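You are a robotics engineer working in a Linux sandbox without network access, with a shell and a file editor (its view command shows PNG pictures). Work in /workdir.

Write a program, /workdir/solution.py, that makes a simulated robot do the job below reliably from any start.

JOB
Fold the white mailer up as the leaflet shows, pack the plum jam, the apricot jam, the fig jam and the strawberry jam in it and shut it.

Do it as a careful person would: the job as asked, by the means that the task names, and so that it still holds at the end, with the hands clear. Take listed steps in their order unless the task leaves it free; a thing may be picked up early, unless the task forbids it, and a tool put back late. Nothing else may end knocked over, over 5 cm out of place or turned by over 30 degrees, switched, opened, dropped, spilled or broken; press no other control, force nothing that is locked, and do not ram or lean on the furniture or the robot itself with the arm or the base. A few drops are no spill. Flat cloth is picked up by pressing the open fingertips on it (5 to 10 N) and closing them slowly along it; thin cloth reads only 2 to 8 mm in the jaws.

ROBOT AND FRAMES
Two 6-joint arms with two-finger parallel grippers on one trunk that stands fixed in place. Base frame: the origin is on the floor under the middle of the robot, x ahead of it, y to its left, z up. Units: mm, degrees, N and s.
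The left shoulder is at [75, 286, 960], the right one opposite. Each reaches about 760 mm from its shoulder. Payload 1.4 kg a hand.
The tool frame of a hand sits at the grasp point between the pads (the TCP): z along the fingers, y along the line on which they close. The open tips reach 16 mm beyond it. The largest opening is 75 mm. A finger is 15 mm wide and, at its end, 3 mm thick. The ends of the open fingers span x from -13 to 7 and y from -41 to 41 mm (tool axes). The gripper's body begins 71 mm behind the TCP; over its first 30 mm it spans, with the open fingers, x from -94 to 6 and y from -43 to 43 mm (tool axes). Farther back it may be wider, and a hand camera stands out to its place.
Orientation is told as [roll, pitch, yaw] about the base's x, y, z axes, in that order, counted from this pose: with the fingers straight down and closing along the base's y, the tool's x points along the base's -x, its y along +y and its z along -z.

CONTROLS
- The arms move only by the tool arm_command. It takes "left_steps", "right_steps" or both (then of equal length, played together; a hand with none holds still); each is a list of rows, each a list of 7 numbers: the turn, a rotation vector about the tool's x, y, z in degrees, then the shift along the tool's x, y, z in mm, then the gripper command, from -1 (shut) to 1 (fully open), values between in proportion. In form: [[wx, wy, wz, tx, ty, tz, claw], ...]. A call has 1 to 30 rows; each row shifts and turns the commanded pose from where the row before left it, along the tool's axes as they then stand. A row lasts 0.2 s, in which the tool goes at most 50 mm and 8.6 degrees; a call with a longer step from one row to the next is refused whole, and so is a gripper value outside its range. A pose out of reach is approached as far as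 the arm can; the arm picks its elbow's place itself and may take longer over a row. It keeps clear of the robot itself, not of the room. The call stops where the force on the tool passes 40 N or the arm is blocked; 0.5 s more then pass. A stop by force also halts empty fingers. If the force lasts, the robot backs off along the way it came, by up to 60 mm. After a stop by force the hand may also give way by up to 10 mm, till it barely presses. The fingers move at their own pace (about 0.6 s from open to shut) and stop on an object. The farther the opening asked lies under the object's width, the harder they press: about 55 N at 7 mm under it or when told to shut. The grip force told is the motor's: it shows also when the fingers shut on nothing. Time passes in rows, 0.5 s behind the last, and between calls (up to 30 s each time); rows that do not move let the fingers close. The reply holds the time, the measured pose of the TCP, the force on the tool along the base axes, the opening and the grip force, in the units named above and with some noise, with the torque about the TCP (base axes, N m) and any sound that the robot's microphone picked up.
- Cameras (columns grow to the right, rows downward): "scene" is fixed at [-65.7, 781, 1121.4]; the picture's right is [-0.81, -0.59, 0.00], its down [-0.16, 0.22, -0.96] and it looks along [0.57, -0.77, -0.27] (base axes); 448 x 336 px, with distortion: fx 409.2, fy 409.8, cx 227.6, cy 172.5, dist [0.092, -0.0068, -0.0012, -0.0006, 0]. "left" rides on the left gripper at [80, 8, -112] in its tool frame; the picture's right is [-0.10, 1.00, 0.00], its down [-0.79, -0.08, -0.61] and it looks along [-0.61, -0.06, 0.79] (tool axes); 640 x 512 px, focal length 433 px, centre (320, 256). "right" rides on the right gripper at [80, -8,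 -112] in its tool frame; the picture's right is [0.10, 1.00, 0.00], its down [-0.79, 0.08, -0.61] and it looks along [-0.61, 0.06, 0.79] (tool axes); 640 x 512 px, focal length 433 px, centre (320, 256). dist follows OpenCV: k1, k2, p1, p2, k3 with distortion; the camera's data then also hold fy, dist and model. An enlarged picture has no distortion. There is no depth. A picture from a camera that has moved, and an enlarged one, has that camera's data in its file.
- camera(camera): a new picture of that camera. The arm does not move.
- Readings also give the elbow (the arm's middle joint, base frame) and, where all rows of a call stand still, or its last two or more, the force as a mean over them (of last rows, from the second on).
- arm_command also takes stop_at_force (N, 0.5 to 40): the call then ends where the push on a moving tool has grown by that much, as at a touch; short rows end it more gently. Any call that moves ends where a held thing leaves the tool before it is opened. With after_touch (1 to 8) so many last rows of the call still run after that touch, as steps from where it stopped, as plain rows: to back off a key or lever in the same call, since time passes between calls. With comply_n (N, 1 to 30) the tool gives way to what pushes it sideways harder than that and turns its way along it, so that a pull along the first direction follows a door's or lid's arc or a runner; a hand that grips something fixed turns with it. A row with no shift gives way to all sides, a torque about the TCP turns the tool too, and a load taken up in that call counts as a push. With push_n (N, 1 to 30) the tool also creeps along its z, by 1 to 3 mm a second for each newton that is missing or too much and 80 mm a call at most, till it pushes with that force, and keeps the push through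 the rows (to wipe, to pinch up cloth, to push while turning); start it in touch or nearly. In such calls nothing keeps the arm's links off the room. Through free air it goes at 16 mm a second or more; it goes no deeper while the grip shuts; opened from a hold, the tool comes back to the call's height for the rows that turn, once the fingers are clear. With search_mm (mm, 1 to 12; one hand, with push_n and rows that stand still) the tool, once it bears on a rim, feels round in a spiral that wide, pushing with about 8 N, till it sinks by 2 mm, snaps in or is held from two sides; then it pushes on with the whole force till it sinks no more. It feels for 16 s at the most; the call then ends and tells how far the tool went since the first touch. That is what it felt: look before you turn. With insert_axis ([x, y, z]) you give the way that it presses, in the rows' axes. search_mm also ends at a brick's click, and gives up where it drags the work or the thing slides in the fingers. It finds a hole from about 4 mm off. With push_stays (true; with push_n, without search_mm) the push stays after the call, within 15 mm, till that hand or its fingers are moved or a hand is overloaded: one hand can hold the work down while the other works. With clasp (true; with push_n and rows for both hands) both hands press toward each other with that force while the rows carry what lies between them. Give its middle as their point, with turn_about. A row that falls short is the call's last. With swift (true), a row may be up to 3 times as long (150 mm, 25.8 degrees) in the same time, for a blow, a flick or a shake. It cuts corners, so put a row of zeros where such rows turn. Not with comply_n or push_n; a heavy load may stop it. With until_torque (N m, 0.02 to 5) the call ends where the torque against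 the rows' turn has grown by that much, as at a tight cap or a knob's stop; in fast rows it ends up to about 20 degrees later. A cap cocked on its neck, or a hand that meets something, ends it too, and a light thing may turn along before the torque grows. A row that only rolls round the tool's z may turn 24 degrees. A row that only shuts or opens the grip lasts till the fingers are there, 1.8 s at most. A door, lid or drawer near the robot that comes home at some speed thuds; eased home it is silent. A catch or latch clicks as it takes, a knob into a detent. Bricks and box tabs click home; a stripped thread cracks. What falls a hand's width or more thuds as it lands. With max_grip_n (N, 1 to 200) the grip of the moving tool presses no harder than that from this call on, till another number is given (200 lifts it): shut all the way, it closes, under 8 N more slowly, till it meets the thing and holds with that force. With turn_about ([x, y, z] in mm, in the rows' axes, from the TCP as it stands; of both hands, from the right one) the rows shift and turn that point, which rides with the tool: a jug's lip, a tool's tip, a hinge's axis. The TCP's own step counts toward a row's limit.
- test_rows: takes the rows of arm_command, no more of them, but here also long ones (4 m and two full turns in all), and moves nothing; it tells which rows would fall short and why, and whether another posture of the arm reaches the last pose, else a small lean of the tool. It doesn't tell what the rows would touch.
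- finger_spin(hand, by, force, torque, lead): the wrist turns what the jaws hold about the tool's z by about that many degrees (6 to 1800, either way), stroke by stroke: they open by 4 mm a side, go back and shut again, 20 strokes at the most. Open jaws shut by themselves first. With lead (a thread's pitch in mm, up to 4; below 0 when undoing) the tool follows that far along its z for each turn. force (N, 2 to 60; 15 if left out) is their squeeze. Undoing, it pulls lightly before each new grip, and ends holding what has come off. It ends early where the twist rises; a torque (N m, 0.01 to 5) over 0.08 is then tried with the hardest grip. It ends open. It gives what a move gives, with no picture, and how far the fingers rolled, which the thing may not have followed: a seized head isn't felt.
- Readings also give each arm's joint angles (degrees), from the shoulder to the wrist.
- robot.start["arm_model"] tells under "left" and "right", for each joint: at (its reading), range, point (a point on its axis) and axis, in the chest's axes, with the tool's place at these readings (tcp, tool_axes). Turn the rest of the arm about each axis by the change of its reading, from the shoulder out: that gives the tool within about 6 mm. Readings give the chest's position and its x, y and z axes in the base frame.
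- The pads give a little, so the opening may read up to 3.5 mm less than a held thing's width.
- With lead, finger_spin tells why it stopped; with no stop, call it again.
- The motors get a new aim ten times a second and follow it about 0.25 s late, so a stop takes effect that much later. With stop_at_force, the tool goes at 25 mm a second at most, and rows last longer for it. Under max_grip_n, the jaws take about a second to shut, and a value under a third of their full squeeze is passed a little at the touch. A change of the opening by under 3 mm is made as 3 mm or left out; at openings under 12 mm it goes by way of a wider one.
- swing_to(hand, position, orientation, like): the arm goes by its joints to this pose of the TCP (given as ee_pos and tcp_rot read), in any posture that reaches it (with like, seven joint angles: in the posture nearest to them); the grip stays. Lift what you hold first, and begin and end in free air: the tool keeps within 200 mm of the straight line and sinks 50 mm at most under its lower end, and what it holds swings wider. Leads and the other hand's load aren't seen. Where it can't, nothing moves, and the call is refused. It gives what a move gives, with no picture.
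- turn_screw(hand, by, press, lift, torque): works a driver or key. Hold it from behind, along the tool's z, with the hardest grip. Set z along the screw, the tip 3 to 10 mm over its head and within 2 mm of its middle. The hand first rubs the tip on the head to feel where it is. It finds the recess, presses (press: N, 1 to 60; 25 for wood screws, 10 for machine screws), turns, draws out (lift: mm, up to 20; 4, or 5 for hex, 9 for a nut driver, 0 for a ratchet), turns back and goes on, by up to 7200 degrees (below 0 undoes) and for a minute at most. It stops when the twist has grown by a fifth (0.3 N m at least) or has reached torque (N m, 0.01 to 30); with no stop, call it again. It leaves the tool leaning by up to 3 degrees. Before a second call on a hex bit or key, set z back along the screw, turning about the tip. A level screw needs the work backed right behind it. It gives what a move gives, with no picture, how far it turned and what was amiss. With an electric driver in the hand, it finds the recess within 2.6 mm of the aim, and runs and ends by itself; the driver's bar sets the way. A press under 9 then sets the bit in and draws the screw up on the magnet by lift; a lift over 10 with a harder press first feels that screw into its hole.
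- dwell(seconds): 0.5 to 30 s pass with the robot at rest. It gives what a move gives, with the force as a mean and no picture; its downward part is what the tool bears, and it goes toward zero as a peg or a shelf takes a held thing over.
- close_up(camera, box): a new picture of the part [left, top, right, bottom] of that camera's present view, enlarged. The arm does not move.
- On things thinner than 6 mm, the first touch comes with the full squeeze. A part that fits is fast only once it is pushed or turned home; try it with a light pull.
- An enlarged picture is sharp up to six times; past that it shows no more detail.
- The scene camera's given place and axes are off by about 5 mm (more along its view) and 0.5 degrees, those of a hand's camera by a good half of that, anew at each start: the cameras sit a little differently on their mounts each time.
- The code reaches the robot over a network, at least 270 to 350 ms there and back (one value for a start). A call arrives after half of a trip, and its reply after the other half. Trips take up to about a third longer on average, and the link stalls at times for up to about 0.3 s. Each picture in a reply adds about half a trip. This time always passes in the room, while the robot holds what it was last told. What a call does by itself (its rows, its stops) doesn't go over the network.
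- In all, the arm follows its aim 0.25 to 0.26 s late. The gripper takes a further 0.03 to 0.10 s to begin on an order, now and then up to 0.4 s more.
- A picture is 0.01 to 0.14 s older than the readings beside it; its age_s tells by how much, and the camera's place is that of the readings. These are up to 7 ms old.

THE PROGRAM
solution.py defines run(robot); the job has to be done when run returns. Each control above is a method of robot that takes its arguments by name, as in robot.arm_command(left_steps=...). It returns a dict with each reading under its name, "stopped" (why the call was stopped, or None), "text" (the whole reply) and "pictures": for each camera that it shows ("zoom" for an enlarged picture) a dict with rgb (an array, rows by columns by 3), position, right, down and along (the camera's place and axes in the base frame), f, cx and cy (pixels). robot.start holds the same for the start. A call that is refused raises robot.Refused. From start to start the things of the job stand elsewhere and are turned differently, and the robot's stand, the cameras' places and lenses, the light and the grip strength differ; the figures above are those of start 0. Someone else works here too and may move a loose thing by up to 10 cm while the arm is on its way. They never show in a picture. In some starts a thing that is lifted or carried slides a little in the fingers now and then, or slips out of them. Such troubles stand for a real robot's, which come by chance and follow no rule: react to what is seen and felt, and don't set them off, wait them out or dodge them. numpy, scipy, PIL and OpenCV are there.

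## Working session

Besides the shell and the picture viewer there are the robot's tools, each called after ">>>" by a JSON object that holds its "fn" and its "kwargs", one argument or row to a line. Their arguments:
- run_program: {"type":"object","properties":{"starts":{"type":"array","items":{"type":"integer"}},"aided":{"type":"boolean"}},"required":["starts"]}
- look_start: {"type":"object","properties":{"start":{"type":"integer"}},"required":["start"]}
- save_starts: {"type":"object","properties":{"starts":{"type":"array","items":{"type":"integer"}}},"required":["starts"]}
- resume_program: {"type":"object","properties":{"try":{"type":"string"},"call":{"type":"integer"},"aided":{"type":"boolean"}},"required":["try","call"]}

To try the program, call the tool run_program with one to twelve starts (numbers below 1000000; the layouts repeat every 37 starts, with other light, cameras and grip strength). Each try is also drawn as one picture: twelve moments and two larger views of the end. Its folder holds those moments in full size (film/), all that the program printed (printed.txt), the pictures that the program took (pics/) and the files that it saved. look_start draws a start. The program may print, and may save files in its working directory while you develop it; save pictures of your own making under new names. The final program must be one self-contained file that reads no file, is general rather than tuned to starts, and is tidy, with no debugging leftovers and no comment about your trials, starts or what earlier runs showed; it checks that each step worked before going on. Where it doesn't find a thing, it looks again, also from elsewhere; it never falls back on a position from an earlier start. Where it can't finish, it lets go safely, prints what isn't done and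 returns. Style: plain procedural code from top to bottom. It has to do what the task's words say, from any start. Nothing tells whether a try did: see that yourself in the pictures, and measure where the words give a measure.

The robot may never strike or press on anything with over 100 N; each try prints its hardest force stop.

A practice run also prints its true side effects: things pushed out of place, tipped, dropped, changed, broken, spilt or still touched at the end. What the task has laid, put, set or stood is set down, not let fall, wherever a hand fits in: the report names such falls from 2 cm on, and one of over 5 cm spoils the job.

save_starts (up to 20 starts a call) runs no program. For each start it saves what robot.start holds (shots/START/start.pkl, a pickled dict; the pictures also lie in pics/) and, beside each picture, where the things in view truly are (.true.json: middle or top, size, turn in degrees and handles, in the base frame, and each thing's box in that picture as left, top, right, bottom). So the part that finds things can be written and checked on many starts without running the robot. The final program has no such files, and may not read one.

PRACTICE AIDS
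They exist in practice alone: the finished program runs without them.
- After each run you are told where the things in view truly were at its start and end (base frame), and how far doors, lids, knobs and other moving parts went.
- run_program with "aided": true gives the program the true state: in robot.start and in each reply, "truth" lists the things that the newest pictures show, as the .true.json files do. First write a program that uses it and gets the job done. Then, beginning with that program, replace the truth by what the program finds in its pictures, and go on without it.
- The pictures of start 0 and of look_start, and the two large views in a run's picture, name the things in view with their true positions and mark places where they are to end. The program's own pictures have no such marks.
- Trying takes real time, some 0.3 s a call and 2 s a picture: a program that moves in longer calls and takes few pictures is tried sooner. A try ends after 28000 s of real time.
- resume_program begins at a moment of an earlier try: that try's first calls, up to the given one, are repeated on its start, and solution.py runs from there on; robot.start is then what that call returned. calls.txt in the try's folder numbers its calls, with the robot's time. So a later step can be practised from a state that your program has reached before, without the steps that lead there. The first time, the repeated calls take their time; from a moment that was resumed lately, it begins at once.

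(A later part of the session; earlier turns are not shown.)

View /workdir/runs/135_start307/film.png

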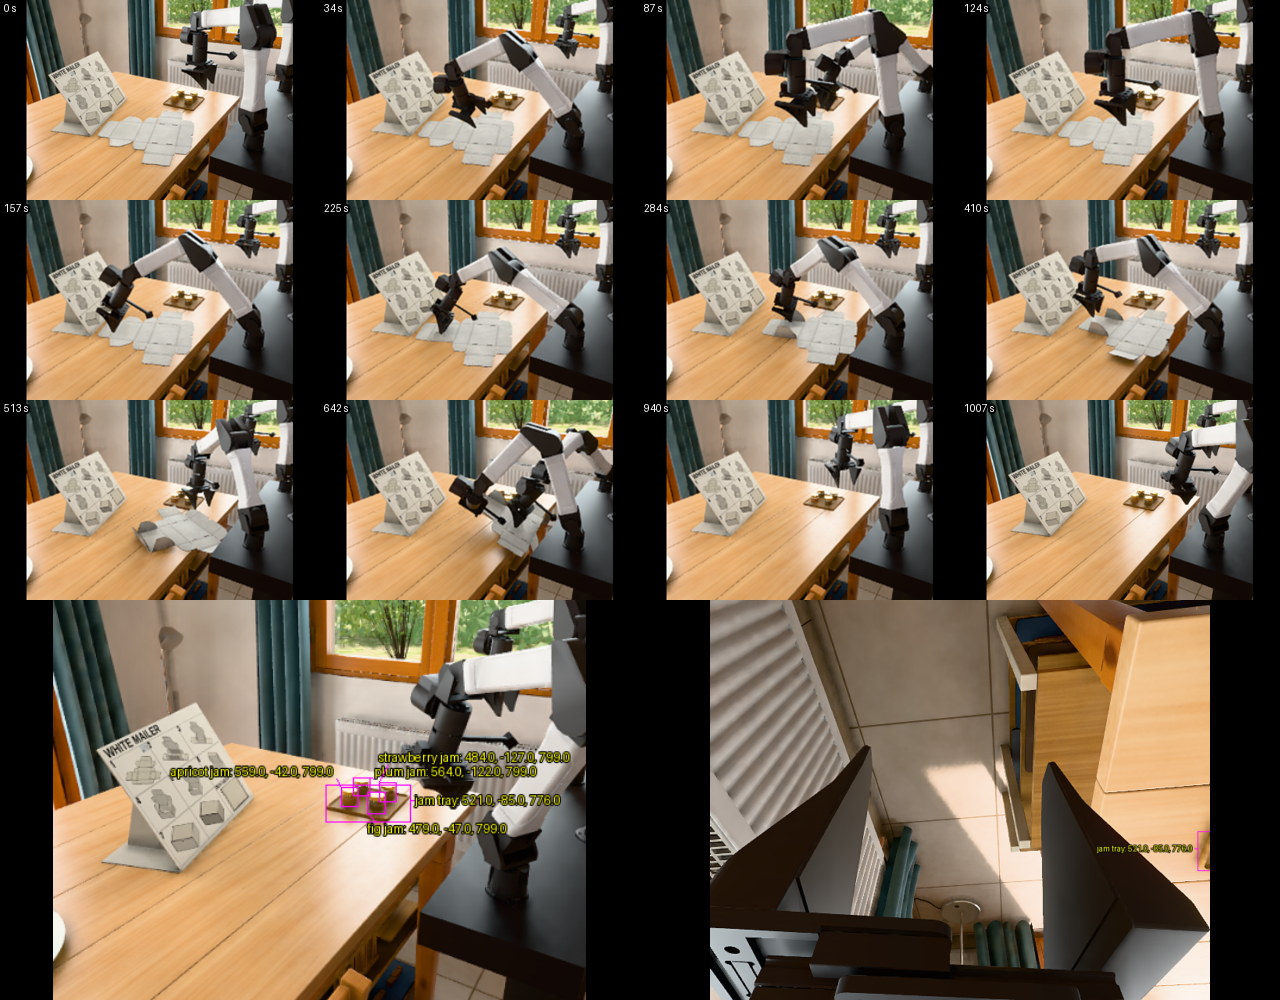

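View /workdir/runs/135_start311/film.png

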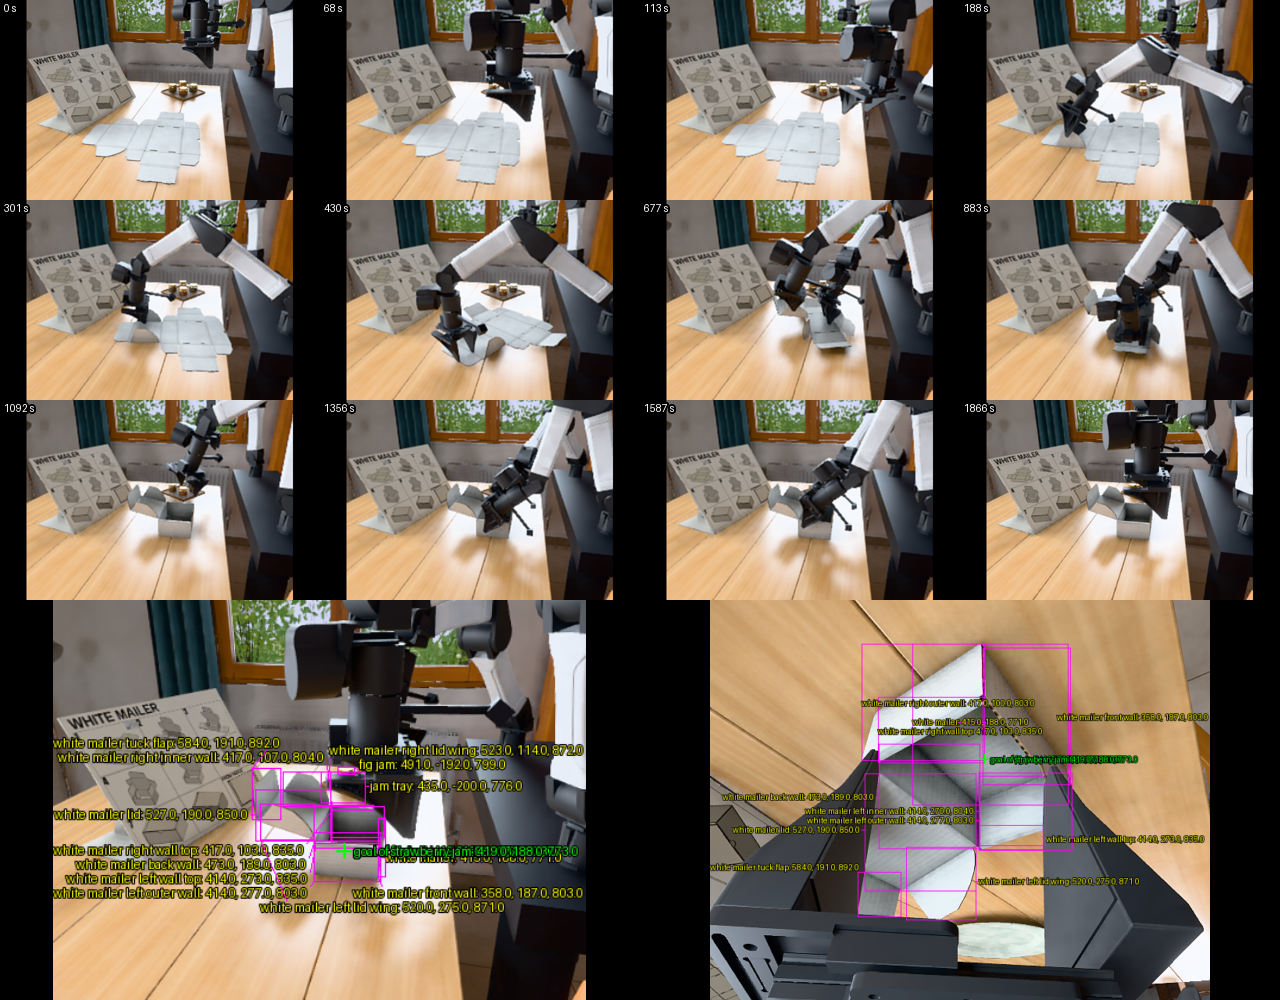

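```bash
cd /workdir; ls runs/135_start307 runs/135_start307/film; cat runs/135_start307/printed.txt; wc -l runs/135_start307/calls.txt; cat dev/replay.py; wc -l src/*.py
```

```text
runs/135_start307:
calls.txt
film
film.png
pics
printed.txt
solution.py

runs/135_start307/film:
00_0s.png
01_34s.png
02_87s.png
03_124s.png
04_157s.png
05_225s.png
06_284s.png
07_410s.png
08_513s.png
09_642s.png
10_940s.png
11_1007s.png
Stopped because the mailer was not found. Not done: folding the mailer up, packing the jars, shutting the lid.
295 runs/135_start307/calls.txt
"""replay.py run_dir : runs the program (with harness) on the recorded hand pictures; the arm goes where it is told"""
import sys,os,glob,json,pickle,numpy as np
from PIL import Image
from scipy.spatial.transform import Rotation as Ro
RUN=os.path.abspath(sys.argv[1]); SRC=sys.argv[2] if len(sys.argv)>2 else RUN+'/solution.py'
src=open(SRC).read()+open('/workdir/dev/h.py').read(); os.makedirs('/tmp/replay',exist_ok=True); os.chdir('/tmp/replay'); exec(src)
JS=[j for j in sorted(glob.glob(RUN+'/pics/*.json')) if not j.endswith('scene.json') and '/000_' not in j]
def cam(j):
    d=json.load(open(j)); A=np.column_stack([d['right'],d['down'],d['along']]); u,_,vt=np.linalg.svd(A); return d,np.array(d['position']),u@vt
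class Done(BaseException): pass
class Fake:
    Refused=KeyError
    def __init__(s):
        s.start=dict(text='',stopped=None,pictures=dict(scene={})); s.t=0
        S.x=np.zeros(90); s.mount={h:camera_mount(S.x,h) for h in SIDE}
        if os.environ.get('MOUNT'):
            for h in os.environ.get('HANDS','left right').split():
                v=next(v for v in (pickle.load(open(f,'rb'))[0] for f in sorted(glob.glob(os.environ['MOUNT']+'/v*.pkl'))) if v['hand']==h)
                _,c,A=cam([j for j in sorted(glob.glob(os.environ['MOUNT']+f'/pics/*_{h}.json')) if '/000_' not in j][int(os.environ.get('SKIP',0))]); p,R=chain(h,v['q'])[:2]; s.mount[h]=(R.T@(c-p),R.T@A)
        for h in SIDE:
            s.start.update({h+'_finger_gap':75,h+'_contact_force':[0,0,0],h+'_ft_torque':[0,0,0],h+'_finger_force':8}); s.put(s.start,h,RUN+f'/pics/000_{h}.json')
        s.last=s.start
    def put(s,r,h,j):
        d,c,A=cam(j); R=A@s.mount[h][1].T; r[h+'_ee_pos']=c-R@s.mount[h][0]; r[h+'_tcp_rot']=roll_pitch_yaw(R); return d
    def arm_command(s,**k):
        r=dict(s.last,text='click')
        for h in SIDE:
            if h+'_steps' in k:
                p,R=S.command[h]; r[h+'_ee_pos']=p; r[h+'_tcp_rot']=roll_pitch_yaw(R); r[h+'_finger_gap']=S.aim[h].grip
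                if S.aim[h].p[2]>TABLE+60 and JS and JS[0].endswith(h+'.json'):
                    t=dict(r); s.put(t,h,JS[0])
                    if np.linalg.norm(t[h+'_ee_pos']-p)<45: r=t
        s.last=r; return r
    def swing_to(s,**k): return s.last
    def camera(s,camera):
        if not JS: raise Done
        j=JS.pop(0); r=dict(s.last); d=s.put(r,camera,j); off=np.linalg.norm(r[camera+'_ee_pos']-S.command[camera][0])
        S.reading=r; say('  pic',os.path.basename(j),'off plan',round(off),'dz %.1f'%(true_pose(camera)[0]-S.aim[camera].p)[2],'dxy',(true_pose(camera)[0]-S.aim[camera].p)[:2].round(),'' if j.endswith(camera+'.json') else 'OTHER HAND')
        s.last=r; return dict(r,pictures={camera:dict(d,rgb=np.array(Image.open(j[:-4]+'png').convert('RGB')))})
_look=look
def look(hand):
    r=S.robot.camera(camera=hand); S.reading=r; v=make_view(hand,r['pictures'][hand]); _looked(v,hand); return v
try: run(Fake())
except Done: pass
   150 src/a_geo.py
    98 src/b_card.py
   387 src/c_est.py
   300 src/d_move.py
   297 src/e_find.py
   201 src/f_place.py
   539 src/g_fold.py
   321 src/h_pack.py
  2293 total
```

```bash
cd /workdir; cat src/g_fold.py
```

```text
# ---------------------------------------------------------------- creasing flaps that lie flat
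# A crease keeps about 0.6 of what it is bent beyond 14 degrees, so a flap has to go far past upright to stay upright.

def plan_jaws(hand, name, keys):
    """Plans a stroke in which one fingertip pins the card inside a crease while the jaws tilt about it."""
    crease, out, _ = FLAPS[name]
    way = heading(out)

    def point(option, inside, tilt, grip, z=0, press=0, shut=False, share=1):
        flip, slant = option
        aside = {'tuck': -30 * flip, 'front': -30}.get(name, 0)
        pivot = np.array([crease[0], crease[1] + aside, CARD + z + 4 * abs(sin(slant))]) - inside * way
        axes = rot(tilt * heading(out - 90)) @ rot(slant * way) @ tool_axes(out + 90 * flip)
        result = at(pivot, axes, grip, flip, [0, 0, -press], shut)
        result.off[1] *= share
        return result

    options = [(abs(slant) / 6, (flip, slant)) for flip in (1, -1) for slant in range(-35, 36, 5)]
    return easiest(hand, point, options, lambda P: [P(*key) for key in keys])


def plan_lift(hand, name):
    depth, tilt = FLAPS[name][2], 46 if name[0] == 'inner' else 64 if name == 'tuck' else 54
    plan = plan_jaws(hand, name, [(65 - depth, -6, 75, 0, 16), (7, -6, 75, 70), (7, tilt, depth), (7, tilt, 75, 8)])
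    plan.tilt = tilt
    return plan


def lift_flap(plan, name, attempt):
    """Hooks the free edge of a flat flap with one fingertip and swings it up, so that it keeps standing off the table.

    The hook slips off unless it starts on the table and the other fingertip stays right at the crease.
    """
    hand, (crease, out, depth), sunk = plan.hand, FLAPS[name], 0
    bias, press, spare = ((-3, 22, 2), (-4.2, 22, 2), (-1.8, 22, 2), (-4, 17, 5), (-5.4, 25, 3), (-0.8, 22, 2))[attempt % 6]
    wide, near = 65 - depth, depth + spare

    def J(inside, tilt, grip, z=0, *more, **named):
        return plan.point(inside, tilt, grip, z - sunk, *more, **named)

    def hooked(angle, force):
        return J(inside, bias + angle, np.hypot(span - (depth - 1) * (1 - cos(angle)), (depth - 1) * sin(angle)), 0, force, True)

    approach(hand, lambda: J(wide, -6, 75, 70))
    doubt(FOLD[name], 25)
    move(hand, [J(wide, -6, 75, 20), J(wide, -6, 75, 14)], 12, 1, 9)
    free = borne(hand)
    for sunk in (0, 2, 4):
        move(hand, [J(wide, -6, 75, 5), J(wide, -6, 75, 3.5, 4, share=-1)][sunk > 0:], 12, 1)
        if borne(hand) > free + 4:
            break
    for sweep in (spare + 10, spare + 17):
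        move(hand, [J(sweep, -6, near, 2.4, 4, share=-1)] * 2, 12, 1)
        inside = near / 2 - (fingertips(hand) - world([*crease, 0])) @ heading(S.x[BOX[2]] + out)
        if inside > spare + 1:
            break
    move(hand, [J(inside, bias, near, -1, press, share=0.4)] * 2, 12, 0)
    span, tilt = gap(hand), bias + 14
    move(hand, [hooked(angle, press) for angle in (0, 0, 0.7, 1.5, 2.2, 3, 4, 6, 9, 14)], 10)
    if gap(hand) > depth - 8 and squeeze(hand) > 3:
        inside, span, tilt = inside + gap(hand) - span, gap(hand), plan.tilt
        move(hand, [hooked(angle, 22) for angle in np.linspace(16, tilt - bias, 8)], 10, 2, 12)
    span = gap(hand)
    move(hand, [J(inside, tilt, span, 3), J(inside, tilt, min(span + 14, 75), 4), J(inside, tilt, 75, 8),
                J(inside - 4, tilt / 2, 75, 30), J(inside - 4, 0, 75, 70)], 10, 2, 200)
    check(hand, {name: 0.45 * tilt * (span > depth - 12)})


def plan_fold(hand, name, angle):
    depth = FLAPS[name][2]
    inside = 69 - depth * cos(angle)
    return plan_jaws(hand, name, [(inside, -1, 75, 0, 18), (inside, -1, 75, max(depth * sin(angle) + 45, 85)), (inside, 54, 50),
                                  (inside, 54, 8)])


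def fold_flap(plan, name):
    """Gets a fingertip behind a flap that stands off the table and shuts the jaws over it.

    The tuck flap is folded less than the others: its spring against the front wall is what keeps the lid shut.
    """
    hand, J, depth, start = plan.hand, plan.point, FLAPS[name][2], fold(name)
    inside, height = 69 - depth * cos(start), depth * sin(start)
    most, pin = (54, 17) if name != 'tuck' else (47 if start < 50 else 49, 22)
    last_grip = 7 if name != 'tuck' else max(inside, 18) * cos(most) + 4.5
    approach(hand, lambda: J(inside, -1, 75, height + 45))
    doubt(FOLD[name], 35)
    arc = []
    for angle in np.arange(start + 2, 170, 4):
        edge = np.array([inside + depth * cos(angle), depth * sin(angle)])
        reach = np.sqrt(max(edge @ edge - height ** 2, 100))
        tilt = np.degrees(np.arctan2(edge[1], edge[0]) - np.arctan2(height, reach))
        if tilt > most:
            break
        arc.append(J(inside, tilt, np.clip(reach - 4, last_grip - 1, 75), 0, 20))
    move(hand, [J(inside, -1, 75, 15), J(inside, -1, 75, -2), J(inside, 1, 75, 0, 18)] + [J(inside, 1, 66, 0, 18)] * 2 + arc,
         12, 0, 10)
    move(hand, [J(inside, most, grip, 0, pin) for grip in np.linspace(max(reach - 6, last_grip), last_grip, 12)], 10, 3, 200)
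    move(hand, [J(inside, most, last_grip + 23, 0, 10), J(inside, most - 15, 60, 0, 4), J(inside, 20, 75, 4),
                J(inside, 0, 75, 85)], 10, 2)
    check(hand, {name: 23 + most})


def plan_press(hand, name):
    depth = FLAPS[name][2]
    inside = min(depth + 6, 68 - depth * cos(fold(name)))
    plan = plan_jaws(hand, name, [(inside, 0, 75, 0, 16), (inside, 0, 75, depth + 35), (inside, 25, inside), (inside, 40, 33)])
    plan.inside = inside
    return plan


def press_flap(plan, name):
    """Presses a standing flap down nearly flat on its panel, after which it stays upright."""
    hand, J, depth, inside = plan.hand, plan.point, FLAPS[name][2], plan.inside
    approach(hand, lambda: J(inside, 0, 75, depth + 30))
    doubt(FOLD[name], 25)
    move(hand, [J(inside, 0, 75, 15), J(inside, 0, 75, -2), J(inside, 3, 75, 0, 16)], 12)
    arc = [J(inside, 12, inside + 8, 0, 18), J(inside, 25, inside + 2, 0, 20)]
    for angle in np.linspace(125, 168, 9):
        radius = np.interp(angle, [125, 170], [0.6 * inside, depth - 11])
        du, dz = inside + radius * cos(angle) + 2 * sin(angle), radius * sin(angle) - 2 * cos(angle) - 1.4
        arc.append(J(inside, np.degrees(np.arctan2(dz, du)), np.hypot(du, dz) - 1, 0, 24, share=angle <= 140))
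    move(hand, arc, 10, 4)
    move(hand, [J(inside, 30, 35, 0, 14), J(inside, 25, inside, 0, 6), J(inside, 8, 75, 2), J(inside - 5, 0, 75, depth + 35)],
         14, 2)
    S.pressed.add(name)
    check(hand, {name: 92})


def next_stroke(hand, name, attempt):
    """The planner and the stroke that take a flap one step further."""
    if fold(name) < 13:
        return lambda: plan_lift(hand, name), partial(lift_flap, name=name, attempt=attempt)
    if fold(name) < 60 or name not in WINGS:
        return lambda: plan_fold(hand, name, fold(name)), partial(fold_flap, name=name)
    return lambda: plan_press(hand, name), partial(press_flap, name=name)


def raise_handle(attempt):
    """Works on the flap that is best within reach, to drag the blank by. If none is, slides the blank nearer."""
    def merit(choice):
        score = min(next_stroke(*choice, attempt)[0]().score, plan_fold(*choice, 25).score, 9)
        return score + 6 * (fold(choice[1]) >= 13) + 2 * (choice[0] == 'left') + 2 * (choice[1] in WINGS)

    choice = max(product(SIDE, [*WINGS, 'front', 'tuck']), key=merit)
    if merit(choice) < 4:
        return slide(np.array([max(365, S.edge + 45), 195]))
    planner, stroke = next_stroke(*choice, attempt)
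    stroke(planner())


def raise_flap(name, least, usual):
    """Works on a flap till it stays at this angle or more; a wing also till it has been pressed."""
    def stroke(attempt):
        planner, work = next_stroke('left', name, attempt)
        work(placed_for(usual, planner))

    until(lambda: fold(name) >= least and (name in S.pressed or name not in WINGS), stroke, 'a flap could not be raised', 16)


def crease_flaps():
    """Creases what cannot be backed up later: the lid's wings and tuck, and the inner walls."""
    until(handles, raise_handle, 'no flap could be raised', 12)
    for name in sorted(WINGS, key=fold, reverse=True):
        raise_flap(name, 84, (365, 195, 12))
    for name in (('inner', 1), ('inner', -1)):
        raise_flap(name, 13, (385, 200, 8))
    raise_flap('tuck', 60, (360, 185, 62))


# ---------------------------------------------------------------- the front and the back wall

def plan_hold(hand, options, grip, press, worker):
    """Plans how a hand presses the floor down with its fingertips, clear of the working hand."""
    def point(option, z=0, force=0):
        return at([*option[0], CARD + z], tool_axes(*option[1:]), grip, 0, [0, 0, -force])

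    plan = easiest(hand, point, options, lambda P: [P(0, press), P(100)], worker)
    plan.press = press
    return plan


def hold_down(plan):
    hand, P = plan.hand, plan.point
    approach(hand, lambda: P(100))
    move(hand, [P(12), P(-2), P(0, plan.press)], 15)
    S.holding[hand] = S.aim[hand]


def with_holder(plan, holder):
    plan.holder, plan.score = holder, min(plan.score, holder.score + 3)
    return plan


def let_go(hand):
    """Lifts the holding hand straight up."""
    point = S.holding.pop(hand)
    move(hand, [shifted(point, 4 * UP), shifted(point, 100 * UP)], 15)


def plan_front_wall():
    def point(option, angle, force=0, up=0):
        place = [-57.5 - 48 * cos(angle) - 2 * sin(angle), -25, 1.4 + 48 * sin(angle) - 1.4 * cos(angle) + up]
        return at(place, tool_axes(*option), 0, 0, [force * sin(angle), 0, force * cos(angle)])

    options = [(abs(lean - 25) / 4 + toward / 10, (yaw, toward, lean))
               for yaw in (90, 0, -90) for toward in (0, 15, 30, 45) for lean in (15, 25, 35)]
    plan = easiest('right', point, options, lambda P: [P(30, up=72), P(30), P(110), P(165)])
    azimuth = outward('left', world([60, 50, 0])) - S.x[BOX[2]]
    options = [(lean / 8 + abs(yaw) / 30 + abs(toward) / 30 + cost, (spot, azimuth + yaw, azimuth + toward, lean))
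               for cost, spot in ((0, (42, 55)), (1, (85, 50))) for yaw in range(-90, 91, 30)
               for toward in range(-60, 61, 30) for lean in (10, 20, 30, 40)]
    return with_holder(plan, plan_hold('left', options, 0, 20, plan.bulk))


def raise_front_wall(_):
    """Presses the front wall far inward, so that it stays upright; that bends its ears back."""
    raise_flap('front', 64, (360, 185, 62))
    plan = placed_for((390, 160, 22), plan_front_wall)
    P = plan.point
    hold_down(plan.holder)
    approach('right', lambda: P(30, up=72))
    doubt(FOLD['front'], 25)
    for s in (1, -1):
        expect(FOLD['front ear', s], -40, 15)
    move('right', [P(30), P(50), P(75, 1), P(100, 3), P(120, 4), P(135, 5)], 12)
    for angle, force in ((145, 6), (153, 8), (160, 10), (163, 13), (163, 16)):
        move('right', [P(angle, force)], 6, 4)
    move('right', [P(163, 16)] * 6 + [P(150, 3), P(120), P(90), P(60), P(60, up=60)], 12, 2)
    let_go('left')
    check('right', {'front': 95})


# How the back wall is swung over by the left wing: its angle, the lid's slope, how far the wrist leads that slope,
# and the push along u and z. The lead bends the lid's crease early, or wall and lid would jam in a straight line.
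BACK_SWING = [(0, 0, 0, 0, 0), (10, 10, 0, 0, 1), (20, 20, 0, 0, 1), (30, 26, 0, -1, 1), (45, 33, 2, -3, 1), (60, 30, 6, -6, 1),
              (75, 22, 11, -9, 1), (90, 15, 14, -11, 0), (105, 14, 10, -9, -2), (120, 19, 3, -7, -5), (135, 26, 0, -6, -9),
              (148, 32, 0, -4, -12), (160, 36, 0, -2, -15), (166, 38, 0, -1, -18)]


def wing_point(option, s, angles, out=28, grip=2, shut=False, force=(0, 0, 0)):
    """A way point with the jaws astride a wing, the fingertips so far out from its crease."""
    flip, slant = option
    return on(('wing', s), angles, [182, s * (76.7 + out), 0], rot(slant * UP) @ tool_axes(flip, -90 * s, 90), grip, force, shut)


def plan_back_wall():
    def point(option, back, slope, wing=45, lead=0, **more):
        result = wing_point(option, 1, {'back': back, 'lid': slope - back, ('wing', 1): wing}, **more)
        result.R = rot(lead * heading(S.x[BOX[2]] + 90)) @ result.R
        return result

    start = (fold('back'), fold('back') + fold('lid'), fold(('wing', 1)))
    plan = easiest('left', point, [(abs(slant - 10) / 2, (0, slant)) for slant in (10, 5, 15, 20)],
                   lambda P: [P(*start, out=100, grip=40), P(*start)],
                   further=lambda P: [P(*stage[:2], lead=stage[2]) for stage in BACK_SWING[1::3]]
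                   + [P(86, 11, 72, out=95, grip=44)])
    options = [((lean - 30) / 4, ((-23, -5), 0, 0, lean)) for lean in (30, 34, 38, 42)]
    return with_holder(plan, plan_hold('right', options, 70, 22, plan.bulk))


def raise_back_wall(_):
    """Holds the lid by its left wing and drives the back wall far inward with it, so that the wall stays upright."""
    plan = placed_for((390, 160, 22), plan_back_wall)
    G, wing = plan.point, ('wing', 1)
    hold_down(plan.holder)
    holder = S.holding['right']
    start = (fold('back'), fold('back') + fold('lid'), fold(wing))
    approach('left', lambda: G(*start, out=100, grip=40))
    move('left', [G(*start, grip=40)], 15)
    move('left', [G(*start, shut=True)], 10, 3, 200)
    doubt([FOLD['back'], FOLD['lid'], FOLD[wing]], 35)
    if gap('left') < 1.2:
        raise Upset('the jaws missed the wing')
    for s in (1, -1):
        expect(FOLD['back ear', s], -38, 15)
    stages = [stage for stage in BACK_SWING if stage[0] >= start[0]]
    for part in (stages[:-8], stages[-8:-4], stages[-4:-1], stages[-1:] * 8):
        if part:
            braced = aim((holder.p, holder.R), holder.grip, holder.force - part[-1][3] * heading(S.x[BOX[2]]))
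            way = [G(back, slope, lead=lead, shut=True, force=(du, 0, dz)) for back, slope, lead, du, dz in part]
            drive({'left': way, 'right': [braced]}, 12)
            if lag('left') > 34:
                raise Upset('the back wall has jammed')
    back_up = ([G(back, slope, shut=True) for back, slope in ((150, 36), (135, 36), (120, 32), (100, 22))]
               + [G(86, 11, 68, shut=True)])
    drive({'left': back_up, 'right': [holder]}, 12)
    move('left', [G(86, 11, 72, grip=44)] * 2 + [G(86, 11, 76, out=95, grip=44)], 12, 2)
    let_go('right')
    for name, angle in (('back', 84), ('lid', -74), (wing, 69), ('front', 81)):
        expect(FOLD[name], angle, 8)
    survey('left', ['back', 'lid'])


# ---------------------------------------------------------------- the sides

PACKING_PLACE = (400, 100, 52)
BEHIND = 47    # how far outside its wall a fingertip has to be to get behind an ear that is bent back


def plan_ear(hand, wall):
    """Plans how one fingertip sweeps an ear in round the wall's end and the jaws pinch it to the wall."""
    s, k, name = SIDE[hand], 1 if wall == 'back' else -1, (wall + ' ear', SIDE[hand])

    def point(option, du, dv, grip, low=0, force=(0, 0), up=0):
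        flip, yaw, roll, lean = option
        z = 33 - 21 * low
        axes = (rot([0, 12 * k * low, 0]) @ tool_axes(90 * s * flip + yaw, -90 * s + yaw, lean - (16 if flip > 0 else 2) * low)
                @ rot(roll * UP))
        place = [k * (57.5 + z * cos(fold(wall)) / sin(fold(wall)) + du), s * (84.8 + dv), z + up]
        return at(place, axes, grip, k * s * flip, [k * force[0], s * force[1], 0])

    options = [(abs(yaw) / 4 + abs(roll) / 4 + abs(lean - 44) / 3, (flip, yaw, roll, lean))
               for flip in (1, -1) for yaw in range(-15, 16, 5) for roll in (-10, -5, 0, 5, 10) for lean in (36, 40, 44, 48)]
    plan = easiest(hand, point, options, lambda P: [P(BEHIND, 55, 15, 1, up=20), P(BEHIND, 26, 15, 1), P(-20, 28, 40, 1),
                                                    P(-33, 2, 54), P(-26, -22, 44), P(-9, -22, 10), P(-30, 60, 54, up=60)])
    plan.name = name
    return plan


def fold_ear(plan):
    hand, P = plan.hand, plan.point

    def swept(angle, grip, force=0.0, low=0.0, radius=33):
        return P(3 * cos(angle) - radius * sin(angle), radius * cos(angle) + 2 * sin(angle), grip, low,
                 (-force * cos(angle), -force * sin(angle)))

    approach(hand, lambda: P(-30, 60, 54, up=70))
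    expect(FOLD[plan.name], 30, 50)
    move(hand, [P(BEHIND, 60, 15, 1, up=70), P(BEHIND, 55, 15, 1, up=20), P(BEHIND, 26, 15, 1)], 15)
    move(hand, [P(8, 32, 20, 1, (-3, 0))] + [swept(angle, grip, 3, 1, 35) for angle, grip in ((15, 28), (30, 36), (45, 44))], 10)
    move(hand, [swept(angle, grip, 3 + angle / 40, low) for angle, grip, low in ((60, 50, 0.6), (75, 54, 0.25), (90, 54, 0))], 10)
    move(hand, [swept(angle, grip, 3 + angle / 30) for angle, grip in ((105, 51), (120, 45), (133, 38))], 8)
    move(hand, [P(-20, -22, 25, 0, (0, -5)), P(-14, -22, 17, 0, (0, -3)), P(-9, -22, 11, 0, (0, -2))], 6, 3)
    move(hand, [P(-22, -22, 36), swept(120, 50), swept(90, 54), swept(65, 54, radius=36), P(-30, 60, 54, up=20),
                P(-30, 60, 54, up=70)], 10, 2)
    check(hand, {plan.name: 80}, 50)


def wall_point(s, slant, v, z, grip, lean=0, force=(0, 0), u=36, finger=-1):
    """A way point with the jaws across a side wall, told for the fingertip nearer the middle; the hand comes from the front."""
    return at([u, s * v, z], rot([-s * lean, 0, 0]) @ tool_axes(0, 0, slant), grip, finger * s, [0, s * force[0], force[1]])


def palm_point(s, z, grip, u=36, press=0):
    """The jaws astride the rolled side wall, so slanted that the palm between them bears on its top."""
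    point = wall_point(s, 50, 89 - grip, z, grip, 0, (0, -press), u)
    point.off = np.array([6, 0, -66.0])
    return point


def plan_roll(hand):
    s = SIDE[hand]
    keys = [(230, 5, 0, 15), (195, 25, 0, 30), (150, 80, 0, 45), (92, 100, 0, 45), (56, 80, 50, 40), (52, 52, 42, 18),
            (77, 24, 14), (170, 110, 60, 30)]
    return easiest(hand, partial(wall_point, s), [(abs(slant - 25) / 5, slant) for slant in range(10, 41, 5)],
                   lambda P: [P(*key) for key in keys],
                   further=lambda P: [palm_point(s, 18, 10, press=25), palm_point(s, 90, 36, 0)])


def roll_over(plan):
    """Swings the outer wall up and rolls the inner wall over the ears, till the jaws are astride both."""
    hand, P, outer = plan.hand, plan.point, ('outer', SIDE[plan.hand])
    approach(hand, lambda: P(170, 110, 60, 30))
    start = fold(outer)
    doubt([FOLD[name, SIDE[hand]] for name in ('outer', 'top', 'inner')], 35)
    if start < 20:
        move(hand, [P(230, 50, 0, 15), P(230, 12, 0, 15), P(230, 5, 0, 15)], 15, 2)
        move(hand, [P(212, 5, 0, 20), P(206, 6, 0, 22)], 8)
        arc = [P(88.2 + radius * cos(angle), radius * sin(angle), 0, lean, (-sin(angle), cos(angle)))
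               for angle, radius, lean in ((8, 114, 26), (14, 110, 32), (22, 104, 38), (30, 100, 45), (45, 100, 45),
                                           (60, 100, 45), (75, 100, 45), (88, 100, 45))]
        move(hand, arc[:3], 8)
        move(hand, arc[3:] + [P(70, 90, 40, 45, (-2, -1))], 10, 0)
    else:
        move(hand, [P(175, 60, 75, 48, finger=1), P(160, 30, 75, 48, finger=1)], 15)
        move(hand, [P(90.2 + 45 * cos(angle), 45 * sin(angle) - 2, 75, 48, finger=1)
                    for angle in np.linspace(max(start - 12, 25), 88, 6)], 10)
    move(hand, [P(*key) for key in ((56, 80, 50, 40, (-2, -2)), (50, 68, 48, 30, (-2, -3)), (52, 52, 42, 18, (-2, -3)),
                                    (58, 36, 36, 10, (-2, -2)), (64, 26, 29, 5, (-2, -1)))], 8)
    move(hand, [P(71, 28, 20), P(76, 33, 13), P(77, 36, 11)], 4, 2)


def press_wall(hand, u, grip, presses):
    """Bears on the rolled wall harder and harder, rocking a little, till a click is heard that was not heard before."""
    clicked = S.clicked
    try:
        for k, press in enumerate(presses):
            move(hand, [palm_point(SIDE[hand], 19, grip, u + 3 * (-1) ** k * (press > 12), press)], 5, 2)
            if S.clicked != clicked or felt(hand) > 32 or gap(hand) < 8.45:
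                break
    except Upset:
        pass


def latch(hand):
    """Pinches the rolled wall just so far that its tabs are over their slots, and presses it home.

    Where the tabs have caught on the floor short of the slots, the jaws comb the inner wall up to free them.
    """
    W, pinch = partial(palm_point, SIDE[hand]), 8.6
    for u in (30, 26, 34, 30, 24, 36, 30, 26, 34):
        move(hand, [W(30, 14, u)], 6, 2, 200)
        if not S.clicked:
            set_jaws(hand, pinch)
            if gap(hand) > 10.6:
                move(hand, [W(30, 22, u), W(24, 22, u), W(30, 15, u), W(40, pinch, u)], 4, 5)
            miss = gap(hand) - 9.5
            if -0.5 < miss < 0.7:
                press_wall(hand, u, pinch, (4, 10, 16, 21, 25, 28, 30, 30, 32))
            pinch -= np.clip(miss, -0.7, 0.7)
            set_jaws(hand, 14)
        if S.clicked:
            press_wall(hand, u, 14, (12, 22, 28, 28))
            break
    move(hand, [W(22, 14, 30), W(24, 20, 30), W(26, 30, 30), W(45, 36, 20), W(90, 36, 0)], 10)


def plan_wall_grip(hand, worker):
    """Plans how a hand holds the mailer by the finished side wall, tilted a little to keep the other side down."""
    def point(slant, back, grip, shut=False):
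        result = wall_point(SIDE[hand], slant, 85, 26 + back * cos(slant), grip, -1.5, (0, -4 * shut), 25 - back * sin(slant), 0)
        result.shut = shut
        return result

    return easiest(hand, point, [(abs(slant - 42) / 5, slant) for slant in range(22, 51, 4)], lambda P: [P(90, 36)], worker,
                   lambda P: [P(0, 10), palm_point(SIDE[hand], 18, 14, 30, 25)])


def grip_wall(plan):
    hand, P = plan.hand, plan.point
    approach(hand, lambda: P(90, 36))
    move(hand, [P(0, 36)], 12)
    move(hand, [P(0, 9, True)], 12, 5, 25)
    if not 5 < gap(hand) < 14:
        raise Upset('the jaws missed the side wall')
    S.holding[hand] = S.aim[hand]


def release_wall(plan):
    """The grip lifts the wall's top a little, so the palm presses it home again before the hand leaves."""
    hand, P = plan.hand, plan.point
    S.holding.pop(hand)
    move(hand, [P(0, 14)], 12, 4, 200)
    press_wall(hand, 30, 14, (4, 12, 18, 21))
    move(hand, [palm_point(SIDE[hand], 22, 14, 30), P(0, 36), P(0, 36), P(90, 36)], 12)


def plan_side(hand):
    plans = [plan_roll(hand)]
    for wall in ('back', 'front'):
        if plans[-1].score <= -15:
            return plans[-1]
        plans.append(plan_ear(hand, wall))
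    plan = SimpleNamespace(score=min(plan.score for plan in plans), bulk=np.vstack([plan.bulk for plan in plans]))
    if hand == 'left':
        return with_holder(plan, plan_wall_grip('right', plan.bulk))
    options = [(abs(lean - 25) / 8 + abs(yaw) / 10, ((0, v), flip + yaw, yaw - 90, lean))
               for v in (62, 50) for flip in (90, -90) for yaw in (0, -15, 15, -30, 30) for lean in (5, 15, 25, 35, 42)]
    return with_holder(plan, plan_hold('left', options, 50, 22, plan.bulk))


def close_side(hand, _):
    """Folds the two ears of the hand's own side in and locks the side wall over them, while the other hand holds the mailer."""
    s, other = SIDE[hand], OTHER[hand]
    holder = placed_for((390, 150, 10) if s > 0 else (390, 195, 0), lambda: plan_side(hand), 30).holder
    (grip_wall if s > 0 else hold_down)(holder)
    for _ in range(5):
        walls = [wall for wall in ('front', 'back') if fold((wall + ' ear', s)) < 84]
        if not walls or fold(('outer', s)) > 20:
            break
        fold_ear(plan_ear(hand, walls[0]))
    else:
        raise Upset('an ear does not stay in')
    S.clicked = False
    roll_over(plan_roll(hand))
    latch(hand)
    clicked, parts = S.clicked, ['front', 'back', *((part, s) for part in ('front ear', 'back ear', 'outer', 'top', 'inner'))]
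    for name in parts if clicked else ():
        expect(FOLD[name], 90, 1)
    for name, sprung in (('outer', 45), ('top', 37), ('inner', 75)) if not clicked else ():
        expect(FOLD[name, s], sprung, 20)
    park(hand)
    if s > 0:
        release_wall(holder)
    else:
        let_go(other)
    check(other, {('outer', s): fold(('outer', s))})
    if clicked and fold(('outer', s)) > 82:
        for name in parts:
            expect(FOLD[name], 90, 0)
            S.locked.add(name)


def plan_square(s):
    """Plans how a wing that has come to lean outward is bent so far inward that it springs back to upright."""
    start = fold(('wing', s))
    peak = start + 16 + (94 - start) / 0.6

    def point(option, angle, **more):
        return wing_point(option, s, {('wing', s): angle}, **more)

    options = [(abs(slant) / 6, (flip, slant)) for flip in (0, 180) for slant in range(-36, 37, 6)]
    plan = max((easiest(hand, point, options, lambda P: [P(start, out=90, grip=40), P(start), P(peak), P(90, out=90, grip=40)])
                for hand in SIDE), key=lambda plan: plan.score)
    plan.start, plan.peak = start, peak
    return plan


def square_wing(s, _):
    plan = placed_for(PACKING_PLACE, lambda: plan_square(s), 105)
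    hand, P, start, peak = plan.hand, plan.point, plan.start, plan.peak
    approach(hand, lambda: P(start, out=90, grip=40))
    move(hand, [P(start, grip=40)], 15)
    move(hand, [P(start, shut=True)], 10, 3, 200)
    doubt(FOLD['wing', s], 25)
    move(hand, [P(angle, shut=True) for angle in [*np.linspace(start, peak, 6), peak, peak, (peak + 90) / 2, 90]], 10)
    move(hand, [P(90, grip=40)] * 2 + [P(90, out=90, grip=40)], 12, 2)
    check(hand, {('wing', s): 90})


def square_wings():
    """Sees to it that the lid's wings will go inside the side walls."""
    for name in [*WINGS, 'tuck']:
        doubt(FOLD[name], 8)
    until(lambda: max(map(spread, WINGS)) < 5, lambda _: survey('left', WINGS), 'the lid cannot be made out')
    for s in (1, -1):
        until(lambda: fold(('wing', s)) > 84, partial(square_wing, s), 'a wing of the lid leans outward', 3,
              lambda: fold(('wing', s)) > 76)


def fold_up():
    crease_flaps()
    until(lambda: fold('front') > 81, raise_front_wall, 'the front wall does not stay up', 6)
    until(lambda: fold('back') > 74, raise_back_wall, 'the back wall does not stay up', 6)
    for hand in ('right', 'left'):
        until(lambda: ('outer', SIDE[hand]) in S.locked, partial(close_side, hand), f'the {hand} side wall is not locked')
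    square_wings()
```

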